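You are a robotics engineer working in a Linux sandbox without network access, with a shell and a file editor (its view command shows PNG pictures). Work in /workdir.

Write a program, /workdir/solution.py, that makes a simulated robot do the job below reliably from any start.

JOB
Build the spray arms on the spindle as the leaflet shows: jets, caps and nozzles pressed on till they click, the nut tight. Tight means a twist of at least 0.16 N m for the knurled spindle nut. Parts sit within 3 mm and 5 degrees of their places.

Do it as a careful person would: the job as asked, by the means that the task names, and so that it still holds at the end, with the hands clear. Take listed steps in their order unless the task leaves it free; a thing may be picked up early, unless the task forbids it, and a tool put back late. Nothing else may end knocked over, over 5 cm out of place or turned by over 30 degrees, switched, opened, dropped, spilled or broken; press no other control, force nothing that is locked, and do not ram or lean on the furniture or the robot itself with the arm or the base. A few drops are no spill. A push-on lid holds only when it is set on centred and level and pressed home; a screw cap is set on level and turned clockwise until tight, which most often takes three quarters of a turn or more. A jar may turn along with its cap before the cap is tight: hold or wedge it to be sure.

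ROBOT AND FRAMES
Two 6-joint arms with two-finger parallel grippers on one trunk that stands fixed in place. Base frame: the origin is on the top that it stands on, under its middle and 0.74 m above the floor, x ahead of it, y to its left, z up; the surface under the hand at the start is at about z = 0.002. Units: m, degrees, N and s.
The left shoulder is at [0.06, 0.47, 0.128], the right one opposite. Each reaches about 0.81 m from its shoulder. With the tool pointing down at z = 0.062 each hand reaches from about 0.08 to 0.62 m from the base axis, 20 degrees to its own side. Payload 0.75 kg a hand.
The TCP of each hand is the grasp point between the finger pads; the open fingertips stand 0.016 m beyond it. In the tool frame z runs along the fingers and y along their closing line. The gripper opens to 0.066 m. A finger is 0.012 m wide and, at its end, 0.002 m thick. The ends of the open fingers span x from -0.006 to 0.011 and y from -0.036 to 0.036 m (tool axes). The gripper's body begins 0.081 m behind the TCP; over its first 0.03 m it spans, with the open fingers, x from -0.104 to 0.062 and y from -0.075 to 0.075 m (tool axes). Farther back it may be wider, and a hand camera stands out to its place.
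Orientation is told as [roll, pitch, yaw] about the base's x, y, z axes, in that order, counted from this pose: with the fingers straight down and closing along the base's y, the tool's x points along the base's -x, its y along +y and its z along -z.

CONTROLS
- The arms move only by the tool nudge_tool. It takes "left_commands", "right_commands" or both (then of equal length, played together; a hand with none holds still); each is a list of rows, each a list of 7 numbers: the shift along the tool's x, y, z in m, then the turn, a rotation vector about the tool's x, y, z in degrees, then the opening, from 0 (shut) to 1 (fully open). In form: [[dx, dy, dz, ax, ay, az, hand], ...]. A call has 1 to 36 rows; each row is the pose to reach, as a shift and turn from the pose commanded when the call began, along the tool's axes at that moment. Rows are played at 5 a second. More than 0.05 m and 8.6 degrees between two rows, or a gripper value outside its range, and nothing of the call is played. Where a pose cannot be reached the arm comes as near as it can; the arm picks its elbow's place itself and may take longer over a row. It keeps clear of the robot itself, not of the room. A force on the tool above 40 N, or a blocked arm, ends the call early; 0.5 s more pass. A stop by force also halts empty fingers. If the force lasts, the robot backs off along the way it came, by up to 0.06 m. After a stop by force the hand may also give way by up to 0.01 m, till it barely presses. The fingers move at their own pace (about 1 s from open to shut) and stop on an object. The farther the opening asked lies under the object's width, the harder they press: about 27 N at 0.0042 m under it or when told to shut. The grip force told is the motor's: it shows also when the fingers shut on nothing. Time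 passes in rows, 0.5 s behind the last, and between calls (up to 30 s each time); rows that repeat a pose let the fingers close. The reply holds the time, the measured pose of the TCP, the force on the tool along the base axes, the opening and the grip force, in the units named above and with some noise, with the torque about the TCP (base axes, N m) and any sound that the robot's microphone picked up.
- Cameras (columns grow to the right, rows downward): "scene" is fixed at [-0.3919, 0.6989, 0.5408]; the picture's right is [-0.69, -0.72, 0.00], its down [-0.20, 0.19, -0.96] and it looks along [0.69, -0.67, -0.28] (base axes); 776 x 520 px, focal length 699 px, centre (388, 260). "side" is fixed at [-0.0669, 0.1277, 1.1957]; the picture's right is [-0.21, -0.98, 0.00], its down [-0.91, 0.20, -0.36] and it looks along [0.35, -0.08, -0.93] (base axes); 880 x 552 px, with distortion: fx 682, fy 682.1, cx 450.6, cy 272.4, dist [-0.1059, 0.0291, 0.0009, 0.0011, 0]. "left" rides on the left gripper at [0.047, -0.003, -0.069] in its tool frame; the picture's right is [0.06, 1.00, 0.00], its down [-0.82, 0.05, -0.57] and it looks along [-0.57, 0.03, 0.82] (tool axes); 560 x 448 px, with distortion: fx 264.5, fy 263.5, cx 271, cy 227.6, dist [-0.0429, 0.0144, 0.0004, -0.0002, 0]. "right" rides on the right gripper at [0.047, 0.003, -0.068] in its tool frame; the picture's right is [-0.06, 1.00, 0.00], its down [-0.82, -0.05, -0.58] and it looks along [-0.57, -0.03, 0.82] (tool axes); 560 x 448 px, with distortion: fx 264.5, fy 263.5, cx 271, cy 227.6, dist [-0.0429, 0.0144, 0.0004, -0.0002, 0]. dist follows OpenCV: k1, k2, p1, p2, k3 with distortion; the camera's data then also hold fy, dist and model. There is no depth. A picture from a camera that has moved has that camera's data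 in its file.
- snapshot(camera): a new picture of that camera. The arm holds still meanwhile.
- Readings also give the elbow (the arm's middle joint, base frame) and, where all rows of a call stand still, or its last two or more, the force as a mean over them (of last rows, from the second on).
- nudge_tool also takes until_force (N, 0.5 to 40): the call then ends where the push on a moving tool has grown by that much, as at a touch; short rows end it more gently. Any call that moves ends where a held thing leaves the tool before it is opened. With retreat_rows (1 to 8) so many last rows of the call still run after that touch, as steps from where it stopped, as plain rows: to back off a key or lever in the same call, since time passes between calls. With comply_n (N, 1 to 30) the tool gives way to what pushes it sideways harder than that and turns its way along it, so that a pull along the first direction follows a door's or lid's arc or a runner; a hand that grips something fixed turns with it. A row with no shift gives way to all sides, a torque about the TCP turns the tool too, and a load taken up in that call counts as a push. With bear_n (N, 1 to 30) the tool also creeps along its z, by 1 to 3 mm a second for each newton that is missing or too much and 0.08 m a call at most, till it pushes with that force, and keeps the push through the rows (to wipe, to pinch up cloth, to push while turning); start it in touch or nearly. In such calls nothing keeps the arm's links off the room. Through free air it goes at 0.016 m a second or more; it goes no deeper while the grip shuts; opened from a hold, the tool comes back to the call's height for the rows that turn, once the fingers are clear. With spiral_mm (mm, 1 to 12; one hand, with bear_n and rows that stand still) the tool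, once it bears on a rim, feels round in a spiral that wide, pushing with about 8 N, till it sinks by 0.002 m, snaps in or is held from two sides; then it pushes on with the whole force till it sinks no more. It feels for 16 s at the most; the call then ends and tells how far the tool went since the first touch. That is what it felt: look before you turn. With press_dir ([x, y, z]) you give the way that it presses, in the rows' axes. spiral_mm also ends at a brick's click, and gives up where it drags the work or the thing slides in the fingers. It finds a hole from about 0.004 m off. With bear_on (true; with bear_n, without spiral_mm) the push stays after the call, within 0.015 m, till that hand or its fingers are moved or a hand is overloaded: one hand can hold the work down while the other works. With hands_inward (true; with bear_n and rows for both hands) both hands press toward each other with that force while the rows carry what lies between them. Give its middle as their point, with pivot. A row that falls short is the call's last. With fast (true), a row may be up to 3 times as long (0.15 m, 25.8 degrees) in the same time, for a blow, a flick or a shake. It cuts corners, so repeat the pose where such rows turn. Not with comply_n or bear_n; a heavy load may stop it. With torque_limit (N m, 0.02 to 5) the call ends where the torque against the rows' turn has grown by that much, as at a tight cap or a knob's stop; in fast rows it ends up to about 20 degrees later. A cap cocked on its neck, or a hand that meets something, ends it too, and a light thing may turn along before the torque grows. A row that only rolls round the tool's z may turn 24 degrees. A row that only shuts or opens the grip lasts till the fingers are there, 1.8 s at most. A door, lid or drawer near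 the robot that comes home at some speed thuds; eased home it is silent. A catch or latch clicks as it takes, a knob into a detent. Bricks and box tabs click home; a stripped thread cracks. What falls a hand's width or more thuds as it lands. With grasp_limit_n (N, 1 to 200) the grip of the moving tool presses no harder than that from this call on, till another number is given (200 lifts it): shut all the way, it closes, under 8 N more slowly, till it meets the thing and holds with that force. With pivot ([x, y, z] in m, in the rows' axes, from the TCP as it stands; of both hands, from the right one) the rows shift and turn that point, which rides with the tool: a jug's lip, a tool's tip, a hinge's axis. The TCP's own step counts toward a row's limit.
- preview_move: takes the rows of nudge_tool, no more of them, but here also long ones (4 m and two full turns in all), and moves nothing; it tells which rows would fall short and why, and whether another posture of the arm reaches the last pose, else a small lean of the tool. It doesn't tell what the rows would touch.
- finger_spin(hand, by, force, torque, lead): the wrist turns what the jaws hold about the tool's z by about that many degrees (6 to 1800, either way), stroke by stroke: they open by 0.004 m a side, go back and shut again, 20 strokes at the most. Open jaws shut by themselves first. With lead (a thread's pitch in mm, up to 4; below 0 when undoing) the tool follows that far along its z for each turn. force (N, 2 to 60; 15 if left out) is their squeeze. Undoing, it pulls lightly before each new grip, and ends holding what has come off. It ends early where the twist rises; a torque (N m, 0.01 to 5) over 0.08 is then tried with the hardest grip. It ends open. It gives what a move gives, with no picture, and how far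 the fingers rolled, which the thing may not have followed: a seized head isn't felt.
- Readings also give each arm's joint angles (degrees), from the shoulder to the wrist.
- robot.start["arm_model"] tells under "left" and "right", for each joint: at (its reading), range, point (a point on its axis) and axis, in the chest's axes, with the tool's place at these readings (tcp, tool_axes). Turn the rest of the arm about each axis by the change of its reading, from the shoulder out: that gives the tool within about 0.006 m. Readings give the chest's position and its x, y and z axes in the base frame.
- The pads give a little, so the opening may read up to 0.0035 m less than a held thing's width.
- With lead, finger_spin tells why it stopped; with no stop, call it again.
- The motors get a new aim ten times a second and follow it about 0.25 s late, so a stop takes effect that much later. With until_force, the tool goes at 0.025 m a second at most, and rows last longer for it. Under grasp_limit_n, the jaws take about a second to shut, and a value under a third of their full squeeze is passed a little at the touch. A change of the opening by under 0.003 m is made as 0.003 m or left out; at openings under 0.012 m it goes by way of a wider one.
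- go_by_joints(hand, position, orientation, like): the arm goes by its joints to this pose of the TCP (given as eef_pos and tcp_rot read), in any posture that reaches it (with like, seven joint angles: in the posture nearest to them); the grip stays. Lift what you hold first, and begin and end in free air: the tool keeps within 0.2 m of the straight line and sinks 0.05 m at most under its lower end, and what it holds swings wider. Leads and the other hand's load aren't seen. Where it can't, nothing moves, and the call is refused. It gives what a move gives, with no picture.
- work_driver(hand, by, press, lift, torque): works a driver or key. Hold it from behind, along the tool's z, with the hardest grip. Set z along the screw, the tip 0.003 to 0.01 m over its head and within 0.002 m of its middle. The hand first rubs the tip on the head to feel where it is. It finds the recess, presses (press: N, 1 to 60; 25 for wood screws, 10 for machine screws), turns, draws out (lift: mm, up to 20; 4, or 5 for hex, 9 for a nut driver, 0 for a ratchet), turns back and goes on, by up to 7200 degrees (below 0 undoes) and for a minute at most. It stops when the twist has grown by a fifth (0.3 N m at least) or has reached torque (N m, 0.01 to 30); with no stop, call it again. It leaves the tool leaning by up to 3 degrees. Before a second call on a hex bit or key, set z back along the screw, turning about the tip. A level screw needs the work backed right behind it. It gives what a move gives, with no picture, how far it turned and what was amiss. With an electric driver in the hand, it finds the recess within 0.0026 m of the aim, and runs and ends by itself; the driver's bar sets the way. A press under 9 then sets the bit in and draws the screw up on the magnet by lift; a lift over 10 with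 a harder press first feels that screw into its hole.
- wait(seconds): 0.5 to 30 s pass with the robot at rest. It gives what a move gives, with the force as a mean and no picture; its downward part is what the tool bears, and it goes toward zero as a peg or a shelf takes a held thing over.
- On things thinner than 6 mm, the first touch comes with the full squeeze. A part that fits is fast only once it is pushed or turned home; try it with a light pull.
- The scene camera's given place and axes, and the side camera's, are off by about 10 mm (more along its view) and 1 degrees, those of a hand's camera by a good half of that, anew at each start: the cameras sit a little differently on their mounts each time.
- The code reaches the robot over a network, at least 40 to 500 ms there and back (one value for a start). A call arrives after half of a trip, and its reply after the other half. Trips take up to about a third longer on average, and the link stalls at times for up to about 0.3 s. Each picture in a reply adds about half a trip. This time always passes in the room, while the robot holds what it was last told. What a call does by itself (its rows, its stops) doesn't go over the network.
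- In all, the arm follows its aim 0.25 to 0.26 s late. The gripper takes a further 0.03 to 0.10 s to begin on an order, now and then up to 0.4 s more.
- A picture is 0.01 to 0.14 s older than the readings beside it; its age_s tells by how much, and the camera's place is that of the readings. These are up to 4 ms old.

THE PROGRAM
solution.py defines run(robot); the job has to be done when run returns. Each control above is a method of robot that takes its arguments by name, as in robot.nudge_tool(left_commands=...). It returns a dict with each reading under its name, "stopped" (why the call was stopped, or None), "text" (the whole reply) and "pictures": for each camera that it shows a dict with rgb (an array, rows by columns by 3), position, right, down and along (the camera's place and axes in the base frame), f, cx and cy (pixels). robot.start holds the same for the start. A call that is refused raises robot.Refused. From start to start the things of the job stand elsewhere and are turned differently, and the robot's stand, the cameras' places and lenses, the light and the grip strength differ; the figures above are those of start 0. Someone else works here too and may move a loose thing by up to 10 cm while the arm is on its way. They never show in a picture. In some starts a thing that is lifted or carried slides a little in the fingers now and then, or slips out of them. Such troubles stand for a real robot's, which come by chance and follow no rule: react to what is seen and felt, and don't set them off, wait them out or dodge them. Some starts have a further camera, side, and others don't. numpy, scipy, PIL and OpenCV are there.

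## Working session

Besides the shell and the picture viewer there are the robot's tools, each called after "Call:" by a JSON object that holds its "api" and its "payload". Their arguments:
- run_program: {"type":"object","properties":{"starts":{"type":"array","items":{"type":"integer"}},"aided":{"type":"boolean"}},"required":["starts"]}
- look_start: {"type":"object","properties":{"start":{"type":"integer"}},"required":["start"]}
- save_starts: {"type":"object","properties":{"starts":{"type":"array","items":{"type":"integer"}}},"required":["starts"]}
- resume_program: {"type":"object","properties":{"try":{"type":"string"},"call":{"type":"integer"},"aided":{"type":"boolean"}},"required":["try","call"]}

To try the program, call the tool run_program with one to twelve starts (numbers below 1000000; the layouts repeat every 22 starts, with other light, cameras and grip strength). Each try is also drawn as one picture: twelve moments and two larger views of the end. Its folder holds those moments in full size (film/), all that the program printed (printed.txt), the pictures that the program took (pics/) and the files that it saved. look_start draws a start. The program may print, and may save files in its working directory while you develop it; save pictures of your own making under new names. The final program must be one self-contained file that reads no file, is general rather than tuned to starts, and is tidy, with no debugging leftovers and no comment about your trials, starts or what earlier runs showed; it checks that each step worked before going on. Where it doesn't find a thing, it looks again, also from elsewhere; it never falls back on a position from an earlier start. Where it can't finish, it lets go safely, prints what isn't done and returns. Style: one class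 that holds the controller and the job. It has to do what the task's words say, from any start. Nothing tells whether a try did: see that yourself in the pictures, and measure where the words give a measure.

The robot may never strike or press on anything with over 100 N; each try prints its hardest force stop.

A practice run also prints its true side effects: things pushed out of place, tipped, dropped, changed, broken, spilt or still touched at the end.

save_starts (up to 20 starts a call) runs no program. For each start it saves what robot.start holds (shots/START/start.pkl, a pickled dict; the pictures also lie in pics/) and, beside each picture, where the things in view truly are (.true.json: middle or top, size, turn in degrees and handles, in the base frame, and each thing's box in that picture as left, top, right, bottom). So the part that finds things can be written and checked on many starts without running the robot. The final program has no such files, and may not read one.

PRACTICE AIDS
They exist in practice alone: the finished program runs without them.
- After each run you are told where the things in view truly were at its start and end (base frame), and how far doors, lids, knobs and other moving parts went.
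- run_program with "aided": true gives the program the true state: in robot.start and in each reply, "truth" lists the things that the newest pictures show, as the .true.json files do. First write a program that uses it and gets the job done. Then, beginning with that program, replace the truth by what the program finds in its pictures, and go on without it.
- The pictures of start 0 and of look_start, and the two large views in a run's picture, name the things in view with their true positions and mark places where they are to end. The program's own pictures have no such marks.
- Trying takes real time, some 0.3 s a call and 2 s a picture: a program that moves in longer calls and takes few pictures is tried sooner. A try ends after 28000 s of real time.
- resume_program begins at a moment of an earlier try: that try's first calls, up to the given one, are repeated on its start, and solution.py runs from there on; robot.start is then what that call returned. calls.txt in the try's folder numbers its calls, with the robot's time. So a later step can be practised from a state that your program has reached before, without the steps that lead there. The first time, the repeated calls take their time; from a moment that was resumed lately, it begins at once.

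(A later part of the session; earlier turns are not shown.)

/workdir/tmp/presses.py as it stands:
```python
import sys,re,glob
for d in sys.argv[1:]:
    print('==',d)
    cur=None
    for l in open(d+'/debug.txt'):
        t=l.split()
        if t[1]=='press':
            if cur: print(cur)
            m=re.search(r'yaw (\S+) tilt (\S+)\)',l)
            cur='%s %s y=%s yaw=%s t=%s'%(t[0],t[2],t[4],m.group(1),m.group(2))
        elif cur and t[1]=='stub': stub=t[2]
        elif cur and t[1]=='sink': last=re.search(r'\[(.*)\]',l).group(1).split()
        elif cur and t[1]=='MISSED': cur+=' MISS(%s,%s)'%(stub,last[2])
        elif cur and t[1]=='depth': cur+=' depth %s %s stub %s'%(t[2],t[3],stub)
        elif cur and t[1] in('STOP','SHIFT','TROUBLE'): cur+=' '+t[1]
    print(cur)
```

```bash
cd /workdir; grep -h "TRY\|bear\|STOP\|SHIFT" runs/028_start8/debug.txt | cut -c1-420; echo; grep -h "TRY\|bear\|STOP\|SHIFT\|held" runs/029_start8/debug.txt | cut -c1-420
```

```text
34   TRY arm 0.52 (335.4 -219.1 111.8 yaw 88.9 tilt 1.0)
34 TRY 0 0 held [3.04 1.03 20.62] (0.25 -0.45 0.5|-3.7) (-0.18 -0.10 -2.0|-1.9) (-1.17 0.70 -3.3|-0.1) (-1.24 0.61 -3.8|1.3) (-1.34 0.70 -4.0|3.0) W(-1.10 0.06 -4.5|0.0) (-1.21 0.30 -4.5|3.0) SEEN [-2.00 2.59 -2.67]
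57   TRY arm 0.58 (336.6 -220.1 112.0 yaw 88.5 tilt 0.5)
57 TRY 1 0 held [3.09 0.99 20.39] (0.45 0.39 1.5|-0.5) (-0.57 -1.33 -2.6|-3.2) (-0.70 -0.16 -3.3|0.0) (-0.53 -0.19 -4.9|0.6) (-0.52 0.00 -5.1|2.4) (-0.83 0.00 -5.7|3.8) SEEN [0.31 -0.29 -5.54]
75   TRY arm 0.49 (335.4 -221.2 112.0 yaw 88.9 tilt 0.6)
75 TRY -1 0 held [3.02 1.03 20.60] (-0.15 0.22 -0.5|-2.7) (-0.52 0.61 -1.6|-0.7) (-0.34 1.97 -2.2|0.7) (-0.23 1.94 -5.3|0.4) (-0.23 1.94 -5.4|2.4) (-0.29 2.20 -6.1|3.1) SEEN [-1.17 1.68 -6.50]
103   TRY arm 0.57 (335.9 -221.1 112.0 yaw 89.9 tilt 0.1)
103 TRY 0 1 held [3.11 1.01 20.39] (-0.12 1.40 -0.3|-1.2) (0.05 1.97 -1.6|-1.1) (0.16 1.90 -3.7|-1.5) (0.36 2.29 -4.4|0.6) (0.31 3.70 -5.0|2.1) (0.11 3.48 -6.1|1.9) (0.11 3.58 -6.4|3.7) SEEN [-0.34 1.60 -6.24]
125   TRY arm 0.53 (335.4 -221.3 112.0 yaw 90.7 tilt 0.6)
125 TRY 0 -1 held [3.32 1.06 20.41] (0.16 -1.08 -0.4|-2.4) (0.03 -1.01 -1.9|-1.1) (-0.04 -0.62 -3.5|-0.3) (-0.04 -0.23 -3.9|1.3) (-0.12 1.28 -5.2|-0.7) (0.04 2.30 -5.9|1.3) (0.13 2.53 -6.2|3.5) SEEN [-1.12 1.48 -7.24]
145   TRY arm 0.60 (336.2 -219.8 111.9 yaw 90.4 tilt 0.9)
145 TRY 0 0 held [3.39 1.07 20.02] (-0.19 -0.22 0.9|-0.5) (-0.35 -0.16 -0.2|0.1) (0.04 -0.73 -3.5|-1.1) (-0.21 -0.12 -3.9|0.8) (-0.23 -0.49 -5.2|1.1) (-0.33 -0.39 -5.6|2.8) (0.00 0.11 -6.3|4.1) SEEN [0.20 -0.17 -5.08]
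146   bear 6 [435.41 -219.30 132.23] 12.40 0
147   bear 10 [435.61 -219.11 131.03] 16.40 0
148   bear 14 [435.49 -219.40 130.35] 19.20 0
149   bear 18 [435.56 -219.39 125.78] 19.10 1
151   TRY arm 0.48 (335.4 -221.0 111.7 yaw 90.8 tilt 2.4)
151 TRY pressed True [0.19 1.16 -8.09] (3.1 0.9 20.2 yaw 0.0 tilt 178.8)
183   TRY arm 0.35 (335.7 -219.9 112.2 yaw 90.6 tilt 0.6)
183 TRY 0 0 held [4.22 1.06 19.50] (0.10 0.22 2.0|1.4) (-0.31 0.68 -0.9|0.2) (-0.25 0.43 -2.5|0.9) (-0.20 0.74 -3.1|1.7) (-0.08 1.05 -3.6|3.2) W(-0.22 1.32 -3.7|0.0) W(-0.30 1.87 -3.8|0.0) (-0.11 2.29 -3.7|3.4) SEEN [-0.28 1.02 -3.52]
184   bear 6 [236.88 -220.73 135.65] 9.40 0
185   bear 10 [236.88 -220.63 135.55] 12.40 0
186   bear 14 [236.65 -220.23 135.08] 19.50 0
187   bear 18 [237.10 -220.73 134.30] 20.90 0
188   bear 22 [237.05 -220.69 132.23] 20.40 0
189   bear 26 [236.89 -219.43 131.65] 37.40 0
190 STOP stopped in row 3 (right hand): the force on the tool passed its limit at 40 N (the readings are from after the stop); the commanded pose is now the measured one [-0.30 0.10 3.70]
191   bear 30 [237.07 -219.26 132.90] 0.90 0
193   SHIFT 0.93 [0.89 0.46 -1.79] [-7.92 0.30 -56.75]
193   TRY arm 0.38 (336.4 -220.4 112.4 yaw 90.1 tilt 1.7)
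193 TRY pressed False [0.32 1.37 0.07] (5.2 1.2 17.4 yaw 0.0 tilt 172.1)
223   TRY arm 0.47 (336.7 -219.2 112.3 yaw 93.0 tilt 1.6)
223 TRY 0 0 held [3.31 0.98 18.37] (-0.19 0.07 0.4|-1.1) (-0.92 0.74 -0.4|0.1) (-0.76 0.23 -1.4|1.2) (-0.75 0.19 -1.5|2.9) (-0.73 0.18 -1.5|4.6) W(-1.45 0.29 -1.9|0.0) W(-2.00 0.57 -2.0|0.0) (-2.01 0.71 -2.1|4.1) SEEN [-1.36 0.16 -2.05]
224   bear 6 [392.90 -217.32 134.48] 12.90 0
225   bear 10 [392.84 -217.24 133.71] 12.00 0
226   bear 14 [392.97 -217.16 133.19] 22.40 0
227   bear 18 [393.11 -217.23 132.78] 27.40 0
228   bear 22 [393.11 -217.42 132.58] 28.70 0
229   bear 26 [392.76 -218.13 125.83] 21.40 0
230 STOP stopped in row 3 (right hand): the force on the tool passed its limit at 40 N (the readings are from after the stop); the commanded pose is now the measured one [-4.40 -3.10 1.00]
231   bear 30 [392.50 -217.96 126.71] 0.60 0
233   SHIFT 0.29 [-1.16 0.25 -0.45] [8.40 0.10 -56.68]

11   held 0.92 [4.26 1.02 21.12] [-0.32 0.07 -57.29] 13.50
14   held 0.85 [4.35 1.04 20.80] [-0.16 0.12 -57.30] 13.50
39   held 0.91 [4.46 1.05 20.81] [-0.84 0.02 -57.29] 13.30
39 TRY 0 0 zs 0.23 (0.1 0.6 -0.1|1) (0.3 -0.5 -3.6|-1) (0.3 -0.4 -3.8|1) (0.4 0.2 -4.4|2) (0.4 0.2 -4.6|4) [[0.44, -0.438, 0.011] y81.0 t0 [0.342, -0.23, 0.129] y180.0 t2] W(0.3 0.3 -5.0|0) W(0.1 1.0 -5.5|0) (0.1 1.1 -5.5|4) SEEN [0.35 -0.21 -5.26] turn 0.33 [0.44, -0.438, 0.011] y81.0 t0 [0.342, -0.23, 0.129] y-180.0 t2
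42   held 0.91 [4.44 1.07 21.00] [-1.16 0.10 -57.28] 13.30
66   held 0.87 [4.47 1.06 20.83] [-0.96 0.03 -57.29] 13.30
66 TRY 0 0 zs 0.20 (-0.1 -0.0 -1.0|-2) (-0.3 0.6 -1.8|-0) (0.2 0.7 -4.8|-1) (0.2 0.7 -5.0|1) (0.2 0.9 -5.0|3) (0.0 1.2 -5.3|3) SEEN [0.28 -0.17 -4.79] turn 0.38 [0.44, -0.438, 0.011] y81.0 t0 [0.342, -0.23, 0.129] y-180.0 t2
67   bear 6 [436.68 -217.61 134.28] 10.00 0
68   bear 10 [436.76 -217.61 132.70] 12.60 0
69   bear 14 [436.54 -217.77 128.75] 16.90 1
70 TRY pressed True [0.44, -0.438, 0.011] y81.0 t0 [0.342, -0.23, 0.129] y-179.0 t2
84   held 0.87 [3.98 1.12 19.92] [0.58 0.04 -57.29] 13.30
87   held 0.90 [3.49 1.14 20.27] [0.35 -0.00 -57.29] 13.30
117   held 0.90 [3.58 1.10 20.08] [0.42 0.00 -57.29] 13.30
117 TRY 0 0 zs 0.89 (0.8 0.9 1.3|1) (1.0 0.7 -0.3|2) (0.7 0.8 -2.6|1) (0.8 1.0 -4.3|1) (0.5 1.4 -5.0|2) (0.6 2.0 -5.8|3) (0.7 2.1 -6.2|4) SEEN [0.21 0.05 -5.95] turn -0.84 [0.252, -0.366, 0.011] y-125.0 t0 [0.342, -0.23, 0.129] y180.0 t2
120   held 0.88 [3.58 1.16 20.10] [0.33 -0.01 -57.29] 13.30
151   held 0.85 [3.71 1.11 19.78] [0.45 0.01 -57.29] 13.30
151 TRY 1 0 zs 0.28 (0.5 -0.2 0.9|-2) (0.5 -0.1 -0.3|-0) (0.4 0.0 -2.0|0) (0.6 0.4 -4.7|-1) (0.3 0.4 -5.6|1) (0.3 0.6 -7.9|0) (0.1 0.4 -10.9|-1) SEEN [4.09 24.50 -10.21] turn 13.95 [0.252, -0.366, 0.011] y-125.0 t0 [0.342, -0.23, 0.129] y-165.0 t0
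154   held 0.90 [3.61 1.12 20.11] [0.28 -0.05 -57.30] 13.30
181   held 1.00 [4.87 1.06 19.96] [-7.24 0.36 -56.84] 13.00
181 TRY -1 0 zs 0.42 (-1.3 -0.6 2.0|1) (-1.6 -0.8 0.1|0) (-1.4 -0.4 -0.7|2) (-1.0 -0.0 -2.5|2) (-1.0 -0.2 -3.7|3) (-1.1 0.4 -4.5|3) [[0.252, -0.366, 0.011] y-125.0 t0 [0.342, -0.23, 0.129] y-165.0 t2] W(-0.9 0.7 -4.3|0) W(-0.8 1.4 -4.4|0) (-0.7 1.6 -4.5|4) SEEN [0.15 -0.55 -4.51] turn -0.77 [0.252, -0.366, 0.011] y-125.0 t0 [0.342, -0.23, 0.129] y-166.0 t2
184   held 0.96 [4.82 1.07 20.10] [-7.61 0.34 -56.79] 13.00
209   held 0.91 [4.57 1.05 19.91] [-5.30 0.24 -57.05] 13.00
209 TRY 1.70 0 zs 0.47 (0.0 -1.1 0.6|1) (0.1 -0.9 -1.1|1) (1.0 -0.9 -2.5|2) (0.8 -0.5 -4.4|2) (0.7 -0.3 -7.0|1) (0.8 -0.5 -9.1|1) SEEN [7.28 14.91 -9.09] turn 9.88 [0.252, -0.366, 0.011] y-125.0 t0 [0.342, -0.23, 0.129] y-155.0 t0
212   held 0.98 [4.52 1.07 20.14] [-5.52 0.20 -57.03] 13.00
241   SHIFT 0.96 [2.14 0.34 -0.02] [-16.44 0.25 -54.89]
241   held 0.96 [6.16 1.04 19.91] [-16.44 0.25 -54.89] 13.00
241 TRY -1.70 0 zs 0.43 (-2.2 -0.9 2.4|1) (-1.6 0.4 0.2|0) (-1.0 0.4 -0.3|2) (-0.8 0.6 -2.2|2) (-0.5 0.4 -3.7|3) (-0.7 0.5 -4.5|4) [[0.252, -0.366, 0.011] y-125.0 t0 [0.342, -0.23, 0.129] y-155.0 t2] W(-1.7 0.3 -5.9|0) (-1.6 0.3 -5.9|3) SEEN [-0.91 -0.80 -5.70] turn -0.63 [0.252, -0.366, 0.011] y-125.0 t0 [0.342, -0.23, 0.129] y-155.0 t2
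244   held 1.00 [6.17 0.95 20.24] [-17.56 0.36 -54.54] 13.00
274   held 0.96 [6.21 1.02 20.12] [-17.42 0.33 -54.58] 13.00
274 TRY 0 0 zs 0.17 (-0.4 0.3 1.5|1) (-0.6 0.2 -0.1|2) (-0.9 -0.3 -3.0|1) (-1.0 -0.3 -4.0|2) (-1.0 -0.3 -4.4|3) (-1.2 -0.2 -5.4|3) SEEN [-0.93 -1.06 -5.65] turn -0.47 [0.252, -0.366, 0.011] y-125.0 t0 [0.342, -0.23, 0.129] y-153.0 t2
275   bear 6 [249.40 -267.43 134.07] 7.40 0
276   bear 10 [249.40 -267.43 134.07] 8.80 0
277   bear 14 [248.91 -267.78 133.28] 9.10 0
278   bear 18 [247.54 -267.50 131.99] 15.40 0
279   bear 22 [246.11 -267.88 129.62] 17.90 0
280   bear 26 [244.78 -267.96 125.95] 22.00 0
281   bear 30 [244.80 -267.54 125.12] 36.90 0
282 TRY pressed False [0.252, -0.366, 0.011] y-125.0 t0 [0.342, -0.23, 0.129] y-154.0 t2
285   SHIFT 0.54 [2.50 -0.40 2.10] [-45.65 0.25 -34.62]
285   held 0.54 [8.66 0.63 22.02] [-45.65 0.25 -34.62] 12.50
317   held 0.66 [9.06 0.67 21.40] [-45.47 0.26 -34.86] 12.50
317 TRY 0 0 zs 0.25 (0.0 -1.4 2.0|-1) (0.8 -1.3 -0.5|-1) (0.0 -1.3 -2.7|-1) (-0.1 -1.9 -4.8|0) (0.7 -1.9 -6.9|0) (0.2 -1.6 -8.7|-0) SEEN [2.92 -0.02 -9.86] turn 1.42 [0.252, -0.366, 0.011] y-125.0 t0 [0.342, -0.23, 0.129] y-154.0 t0
318   bear 6 [243.68 -269.64 130.37] 5.90 0
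319   bear 10 [243.39 -269.05 130.07] 17.00 0
320   bear 14 [242.96 -268.73 130.05] 24.30 0
321   bear 18 [242.71 -268.28 129.84] 28.40 0
322   bear 22 [242.71 -267.45 129.50] 38.10 0
323 STOP stopped in row 3 (right hand): the force on the tool passed its limit at 53 N (the readings are from after the stop); the commanded pose is now the measured one [-1.50 -3.30 3.40]
324   bear 26 [242.67 -267.00 130.09] 2.70 0
325 TRY pressed False [0.252, -0.366, 0.011] y-125.0 t0 [0.342, -0.23, 0.129] y-154.0 t0
328   SHIFT 0.60 [0.71 0.83 -1.34] [-45.86 0.25 -34.35]
328   held 0.60 [9.37 1.46 20.67] [-45.86 0.25 -34.35] 12.50
353   SHIFT 0.57 [1.50 0.12 -1.93] [-45.46 0.24 -34.87]
353   held 0.57 [10.86 1.59 18.75] [-45.46 0.24 -34.87] 12.50
353 TRY 0 0 zs 0.40 (1.1 0.6 -1.1|-1) (2.1 0.6 -3.3|-1) (1.7 0.9 -6.3|-2) (2.1 1.1 -9.3|-1) SEEN [2.82 -1.99 -10.16] turn -2.41 [0.252, -0.366, 0.011] y-125.0 t0 [0.342, -0.23, 0.129] y-154.0 t2
354   bear 6 [245.29 -265.46 130.54] 7.40 0
355   bear 10 [244.78 -264.98 129.34] 14.40 0
356   bear 14 [244.28 -263.88 128.72] 25.10 0
357   bear 18 [244.08 -263.30 128.23] 25.50 0
358   bear 22 [244.07 -262.91 127.42] 35.00 0
359 STOP stopped in row 3 (right hand): the force on the tool passed its limit at 47 N (the readings are from after the stop); the commanded pose is now the measured one [-1.20 -4.60 4.80]
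360   bear 26 [244.29 -262.28 129.88] 1.80 0
361 TRY pressed False [0.252, -0.366, 0.011] y-125.0 t0 [0.342, -0.23, 0.129] y-156.0 t1
365   SHIFT 0.57 [1.02 -0.37 0.78] [-46.58 0.28 -33.36]
365   held 0.57 [11.89 1.22 19.53] [-46.58 0.28 -33.36] 12.50
388   SHIFT 0.18 [0.29 0.40 9.15] [-47.37 0.29 -32.23]
```

```bash
cd /workdir; grep -h "TRY\|STOP\|SHIFT" runs/027_start15/debug.txt | cut -c1-330; python3 tmp/presses.py runs/025_start2 runs/025_start8; cat lk.py; cat tmp/trk.py
```

```text
29 TRY 0.30 1 held [3.70 1.10 21.79] (0.33 0.88 1.6|0.2) (0.40 1.00 -0.8|-0.3) (0.54 1.28 -1.7|0.7) (0.55 1.73 -4.9|-0.4) (0.55 1.54 -5.6|1.1) (0.45 1.54 -5.6|3.0) SEEN [0.23 0.50 -6.40]
47 TRY 0 1 held [3.71 1.10 21.74] (0.14 0.71 0.7|0.2) (0.75 1.57 -1.8|0.0) (0.75 1.72 -2.3|1.6) (0.66 1.86 -5.1|0.3) (0.77 1.91 -5.5|1.9) (0.71 1.80 -5.6|3.5) SEEN [0.45 0.71 -6.24]
75 TRY 0.30 0.50 held [3.69 1.10 21.82] (0.37 0.15 1.9|1.7) (0.44 0.51 0.3|2.2) (0.34 0.51 0.1|4.0) W(0.38 1.78 -4.1|0.0) (0.38 1.34 -4.6|0.9) (0.49 1.05 -5.1|2.5) (0.52 1.03 -5.2|4.3) SEEN [0.47 0.61 -6.66]
92 TRY 0.30 1.50 held [3.69 1.11 21.74] (-0.04 1.36 1.0|0.2) (0.13 1.58 -1.5|-0.1) (0.31 1.61 -3.6|-0.4) (0.25 1.58 -4.6|0.1) (0.15 1.58 -4.9|1.9) (0.10 1.41 -4.9|3.2) SEEN [0.48 0.82 -6.61]
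114 TRY 0.30 2 held [3.68 1.10 21.79] (0.42 1.60 0.0|0.0) (0.49 2.16 -2.4|-0.4) (0.48 2.26 -2.7|1.5) (0.56 2.48 -5.0|1.2) (0.50 2.31 -5.2|2.4) (0.40 2.20 -5.3|4.2) SEEN [0.33 0.26 -6.19]
131 TRY 1 1 held [3.66 1.08 21.87] (1.36 0.72 1.1|-0.3) (1.05 0.62 0.3|1.1) (0.62 1.06 -2.6|0.0) (0.52 0.87 -3.0|1.6) (0.48 1.48 -5.4|1.5) (0.62 1.42 -6.1|2.7) SEEN [0.55 0.85 -6.37]
150 TRY -0.50 1 held [3.66 1.09 21.87] (-0.90 0.89 2.3|0.2) (-0.96 0.83 1.3|1.1) (-0.69 1.01 -0.3|1.6) (-0.59 1.06 -0.6|3.2) W(-0.14 2.00 -3.4|0.0) (-0.08 1.94 -5.0|0.5) (-0.28 1.69 -5.3|2.4) (-0.28 1.64 -5.5|3.9) SEEN [0.13 0.62 -6.56]
172 TRY 1.50 1 held [3.67 1.07 21.87] (1.49 1.13 2.4|0.5) (1.22 1.27 0.3|0.9) (1.05 1.35 -0.0|2.5) (0.76 2.04 -3.6|0.9) (0.80 1.83 -5.4|1.0) (0.70 1.73 -5.4|2.8) (0.70 1.63 -5.5|4.7) SEEN [0.47 0.72 -6.53]
193 TRY -1 1 held [3.68 1.09 21.78] (-0.96 0.88 0.3|0.3) (-0.95 0.92 0.1|1.9) (-0.61 1.16 -0.4|3.4) W(-0.45 2.51 -3.8|0.0) (-0.12 1.23 -4.6|1.0) (-0.11 1.28 -5.2|2.4) (-0.21 1.18 -5.2|4.3) SEEN [0.15 0.34 -6.24]
219 TRY 0 0 held [3.69 1.10 21.79] (0.27 -0.44 2.0|1.3) (0.11 0.23 0.1|0.6) (0.11 0.23 -0.1|2.5) (0.10 0.38 -0.8|4.0) W(0.52 1.04 -3.4|0.0) (0.01 0.74 -4.4|1.9) (0.18 0.91 -6.0|2.2) SEEN [0.26 0.65 -6.58]
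241 TRY 0 -0.50 held [3.72 1.11 21.70] (0.00 -0.55 0.9|1.1) (0.14 -0.32 0.6|2.7) (0.14 -0.42 0.6|4.6) W(0.36 -0.01 -3.7|0.0) (0.30 0.27 -5.1|0.3) (-0.01 -0.27 -5.4|1.8) (-0.01 -0.47 -5.8|3.5) SEEN [0.15 0.07 -6.51]
259 TRY 0.30 2.50 held [3.63 1.17 21.89] (-0.24 2.09 2.0|0.4) (0.15 2.50 0.9|-0.1) (-0.25 1.66 0.2|0.9) (0.25 2.39 -3.2|-0.1) (0.32 2.95 -5.7|-0.6) (0.36 2.93 -5.8|1.2) (0.37 2.88 -6.2|2.6) SEEN [0.36 1.31 -6.71]
280 TRY 0 0 held [3.61 1.15 21.96] (-0.24 -0.64 1.0|-0.1) (0.42 0.29 -0.6|0.9) (0.43 0.19 -0.6|2.8) (0.32 0.19 -0.7|4.7) W(0.62 1.25 -5.7|0.0) (0.62 1.05 -5.7|1.1) (0.42 0.75 -5.9|2.6) (0.23 0.64 -5.9|4.4) SEEN [0.25 -0.00 -6.82]
305 TRY 0 1 held [3.30 1.12 22.24] (-0.09 0.91 1.9|0.0) (-0.06 1.00 -0.0|0.3) (-0.07 0.62 -1.5|1.3) (-0.05 1.16 -3.7|0.7) (0.22 1.39 -5.7|0.6) (0.27 1.42 -6.0|1.9) SEEN [0.49 0.44 -6.53]
327 TRY 0 0 held [3.54 1.26 21.13] (0.06 -0.09 1.1|-1.1) (0.25 0.02 0.8|0.6) (-0.48 -0.39 -2.4|-0.6) (-0.37 -0.38 -2.7|1.1) (-0.77 -0.77 -5.8|-0.1) (-0.68 -0.66 -5.8|1.8) (-0.48 -0.55 -6.0|3.4) SEEN [0.38 0.05 -6.39]
350 TRY 0 1 held [3.54 1.27 21.09] (0.60 1.13 2.2|0.4) (-0.03 0.65 -1.0|-0.8) (-0.03 0.65 -1.0|1.2) (-0.14 0.60 -1.4|2.8) (-0.14 0.69 -1.5|4.7) W(-0.51 0.30 -5.9|0.0) (-0.10 0.86 -6.0|1.7) SEEN [0.50 0.24 -6.39]
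367 TRY 0 -1 held [3.45 1.23 21.11] (0.19 -0.85 1.7|-1.0) (0.13 -1.11 0.1|-0.7) (0.12 -1.02 -0.4|1.0) (-0.04 -0.90 -0.8|1.8) (-0.09 -0.79 -0.8|3.5) W(-0.19 -0.55 -5.9|0.0) (-0.23 -0.52 -6.0|0.7) (-0.23 -0.41 -6.3|2.5) SEEN [0.47 0.15 -6.60]
383   SHIFT 0.88 [-1.79 0.40 -0.52] [10.08 0.27 -56.40]
383 TRY 1 0 held [3.05 1.19 21.18] (0.98 -0.12 0.7|-0.7) (1.13 0.06 0.1|0.1) (1.16 0.19 0.0|0.9) (1.25 0.30 0.0|2.7) (1.08 0.90 -0.9|3.6) W(0.27 1.13 -2.3|0.0) W(-0.35 1.19 -5.7|0.0) (-0.33 1.71 -6.0|0.9) SEEN [0.03 0.36 -6.10]
397 TRY -1 0 held [1.98 1.09 20.70] (-0.81 0.11 1.6|-0.5) (-1.18 -0.09 -0.3|-0.3) (-0.94 -0.14 -2.7|-0.8) (-1.08 -0.15 -4.8|-0.8) (-1.10 -0.28 -6.0|0.2) SEEN [0.03 -0.26 -6.35]
416 TRY 0 0.50 held [2.00 1.11 20.69] (0.16 0.95 2.1|-0.7) (-0.07 0.94 0.1|-0.6) (-0.20 0.81 -0.6|0.7) (-0.17 0.85 -0.7|1.6) (-0.18 0.95 -0.7|3.5) W(-0.23 1.24 -1.4|0.0) W(-0.37 1.11 -5.3|0.0) (-0.60 1.34 -5.7|0.8) (-0.62 1.40 -6.1|2.3) SEEN [0.38 0.07 -6.69]
== runs/025_start2
163 flushing y=-146.00 yaw=0.1 t=179.5 depth True -10.70 stub 1.00 TROUBLE
220 flushing y=146.00 yaw=-0.1 t=178.9 depth True -11.05 stub 0.00
254 drive y=-112.00 yaw=-0.4 t=179.1 depth True -8.60 stub 0.00
288 drive y=112.00 yaw=0.4 t=179.9 depth True -9.21 stub 0.00
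321 wash y=-80.00 yaw=89.8 t=179.6 MISS(0.00,-1.96) MISS(1.00,-2.32) depth True -8.14 stub 1.00
408 wash y=80.00 yaw=-89.6 t=179.5 MISS(0.00,-1.08) MISS(0.00,-1.96) MISS(0.00,-1.85) TROUBLE
473 wash y=80.00 yaw=-89.0 t=179.2 depth True -7.06 stub 0.00
505 wash y=-48.00 yaw=91.0 t=179.2 MISS(0.00,-0.71) MISS(1.00,-1.26) MISS(1.00,-0.89) TROUBLE
569 wash y=-48.00 yaw=91.0 t=179.2 MISS(0.00,-1.24) depth True -6.96 stub 1.00
622 wash y=48.00 yaw=-88.2 t=179.9 MISS(0.00,-1.46) depth True -6.99 stub 1.00
744 rinse y=-100.00 yaw=-0.1 t=179.4 depth True -13.28 stub 0.70
782 rinse y=100.00 yaw=-0.2 t=179.6 depth True -12.24 stub 1.00
822 rinse y=-55.00 yaw=1.9 t=179.9 depth True -10.14 stub 0.90
848 rinse y=55.00 yaw=0.3 t=179.6 depth True -11.99 stub 1.00
== runs/025_start8
132 flushing y=-146.00 yaw=1.1 t=179.2 depth True -10.86 stub 1.00
223 flushing y=146.00 yaw=1.0 t=179.0 depth True -10.89 stub 0.00
254 drive y=-112.00 yaw=0.9 t=179.8 depth True -8.88 stub 1.00 SHIFT
291 drive y=112.00 yaw=1.6 t=179.6 depth True -8.60 stub 1.00
333 wash y=-80.00 yaw=-89.2 t=179.5 depth True -8.83 stub 1.00
378 wash y=80.00 yaw=-88.8 t=179.5 MISS(0.00,-2.58) depth True -8.11 stub 0.00
438 wash y=-48.00 yaw=91.4 t=179.5 MISS(0.00,-1.62) MISS(1.00,-2.17) MISS(1.00,-2.45) TROUBLE
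511 wash y=-48.00 yaw=91.7 t=179.8 MISS(1.00,-0.05) MISS(1.00,-1.46) MISS(1.00,-1.93) TROUBLE
651 wash y=-48.00 yaw=92.1 t=179.7 depth True -7.87 stub 1.00
690 wash y=48.00 yaw=-87.1 t=179.8 depth True -7.48 stub 0.00 TROUBLE SHIFT
844 rinse y=-100.00 yaw=1.4 t=179.5 depth False -7.43 stub 1.00 STOP
927 rinse y=100.00 yaw=8.6 t=179.0 depth False -12.07 stub 1.00
999 rinse y=-55.00 yaw=4.2 t=179.0 depth False -12.56 stub 1.00
1166 rinse y=55.00 yaw=8.8 t=179.8 STOP depth False -5.99 stub 0.90 STOP
from off import *
import pickle,functools
KN={k.name:k for k in KINDS}
@functools.lru_cache(2)
def _log(run): return readlog(run)
def looks(run): 
    import devstate; L=devstate.stream(f'/workdir/runs/{run}/looks.pkl')
    for l in L: l['run']=run
    return L
def view(l,hand=False):
    im=rgb(_log(l['run'])[l['n']-1][3]['pictures']['right'])
    v=SimpleNamespace(rgb=im,lab=cv2.cvtColor(im.astype(np.float32)/255,cv2.COLOR_RGB2Lab),lens=l['lens'],dist=l['dist'],joints=l['joints'],width=l['width'],camera=l['mount'] if hand else l['camera'])
    v.fingers=finger_mask(v,l['mount'])*(not hand); v.fingers=v.fingers.astype(np.uint8); return v
import sys,time; sys.path.insert(0,'/workdir')
from lk import *
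def armshape(s): 
    k=KN[s[0]]; return fitted_shape(k,{y:KN[n] for y,n in s[2].items()})
def prep(l):
    v=view(l)
    if l['held']:
        for so in KN[l['held'][0]].shape: blot(v.fingers,v,so,l['tool']@l['held'][1])
        v.fingers=cv2.dilate(v.fingers,np.ones((5,5),np.uint8))
    return v
def trk(l,span=18,tint=1):
    v=prep(l); s=l['stack'][-1]; cov=[thing(STAND,l['stand'])]+[thing(KN[t[0]],t[1],armshape(t) if KN[t[0]].stubs else None,step=.05) for t in l['stack'][:-1]]
    p0=swing_shape(v,armshape(s),s[1],span*DEG,cov)
    pl,sh=fit_shape([v],armshape(s),p0,doubts(.6,.6,.4,tilt=.3,yaw=1),(2.5,2,1.5),cov,tint)
    return v,s,p0,pl,sh
if __name__=='__main__':
    run=sys.argv[1]; ims=[]; lab=[]; Z=3
    for l in looks(run):
        if str(l['n']) in sys.argv[2:]:
            t=time.time(); v,s,p0,pl,sh=trk(l); print(l['n'],'%.2fs'%(time.time()-t),'%.1f %.1f %.1f'%(heading(s[1])/DEG,heading(p0)/DEG,heading(pl)/DEG),(pl[:3,3]-s[1][:3,3])/MM,'%.2f %.2f'%(tilt(pl)/DEG,sh))
            im=cv2.resize(v.rgb[:,:,::-1],None,fx=Z,fy=Z,interpolation=cv2.INTER_CUBIC)
            for u in edge_points(v,armshape(s),pl)[1]: cv2.circle(im,tuple(((u+.5)*Z).astype(int)),1,(255,0,255),-1)
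            ims.append(im[100:700,600:920]); lab.append('%d %.2f'%(l['n'],sh))
    sheet(ims,6,'tmp/o.png',1,lab)
```

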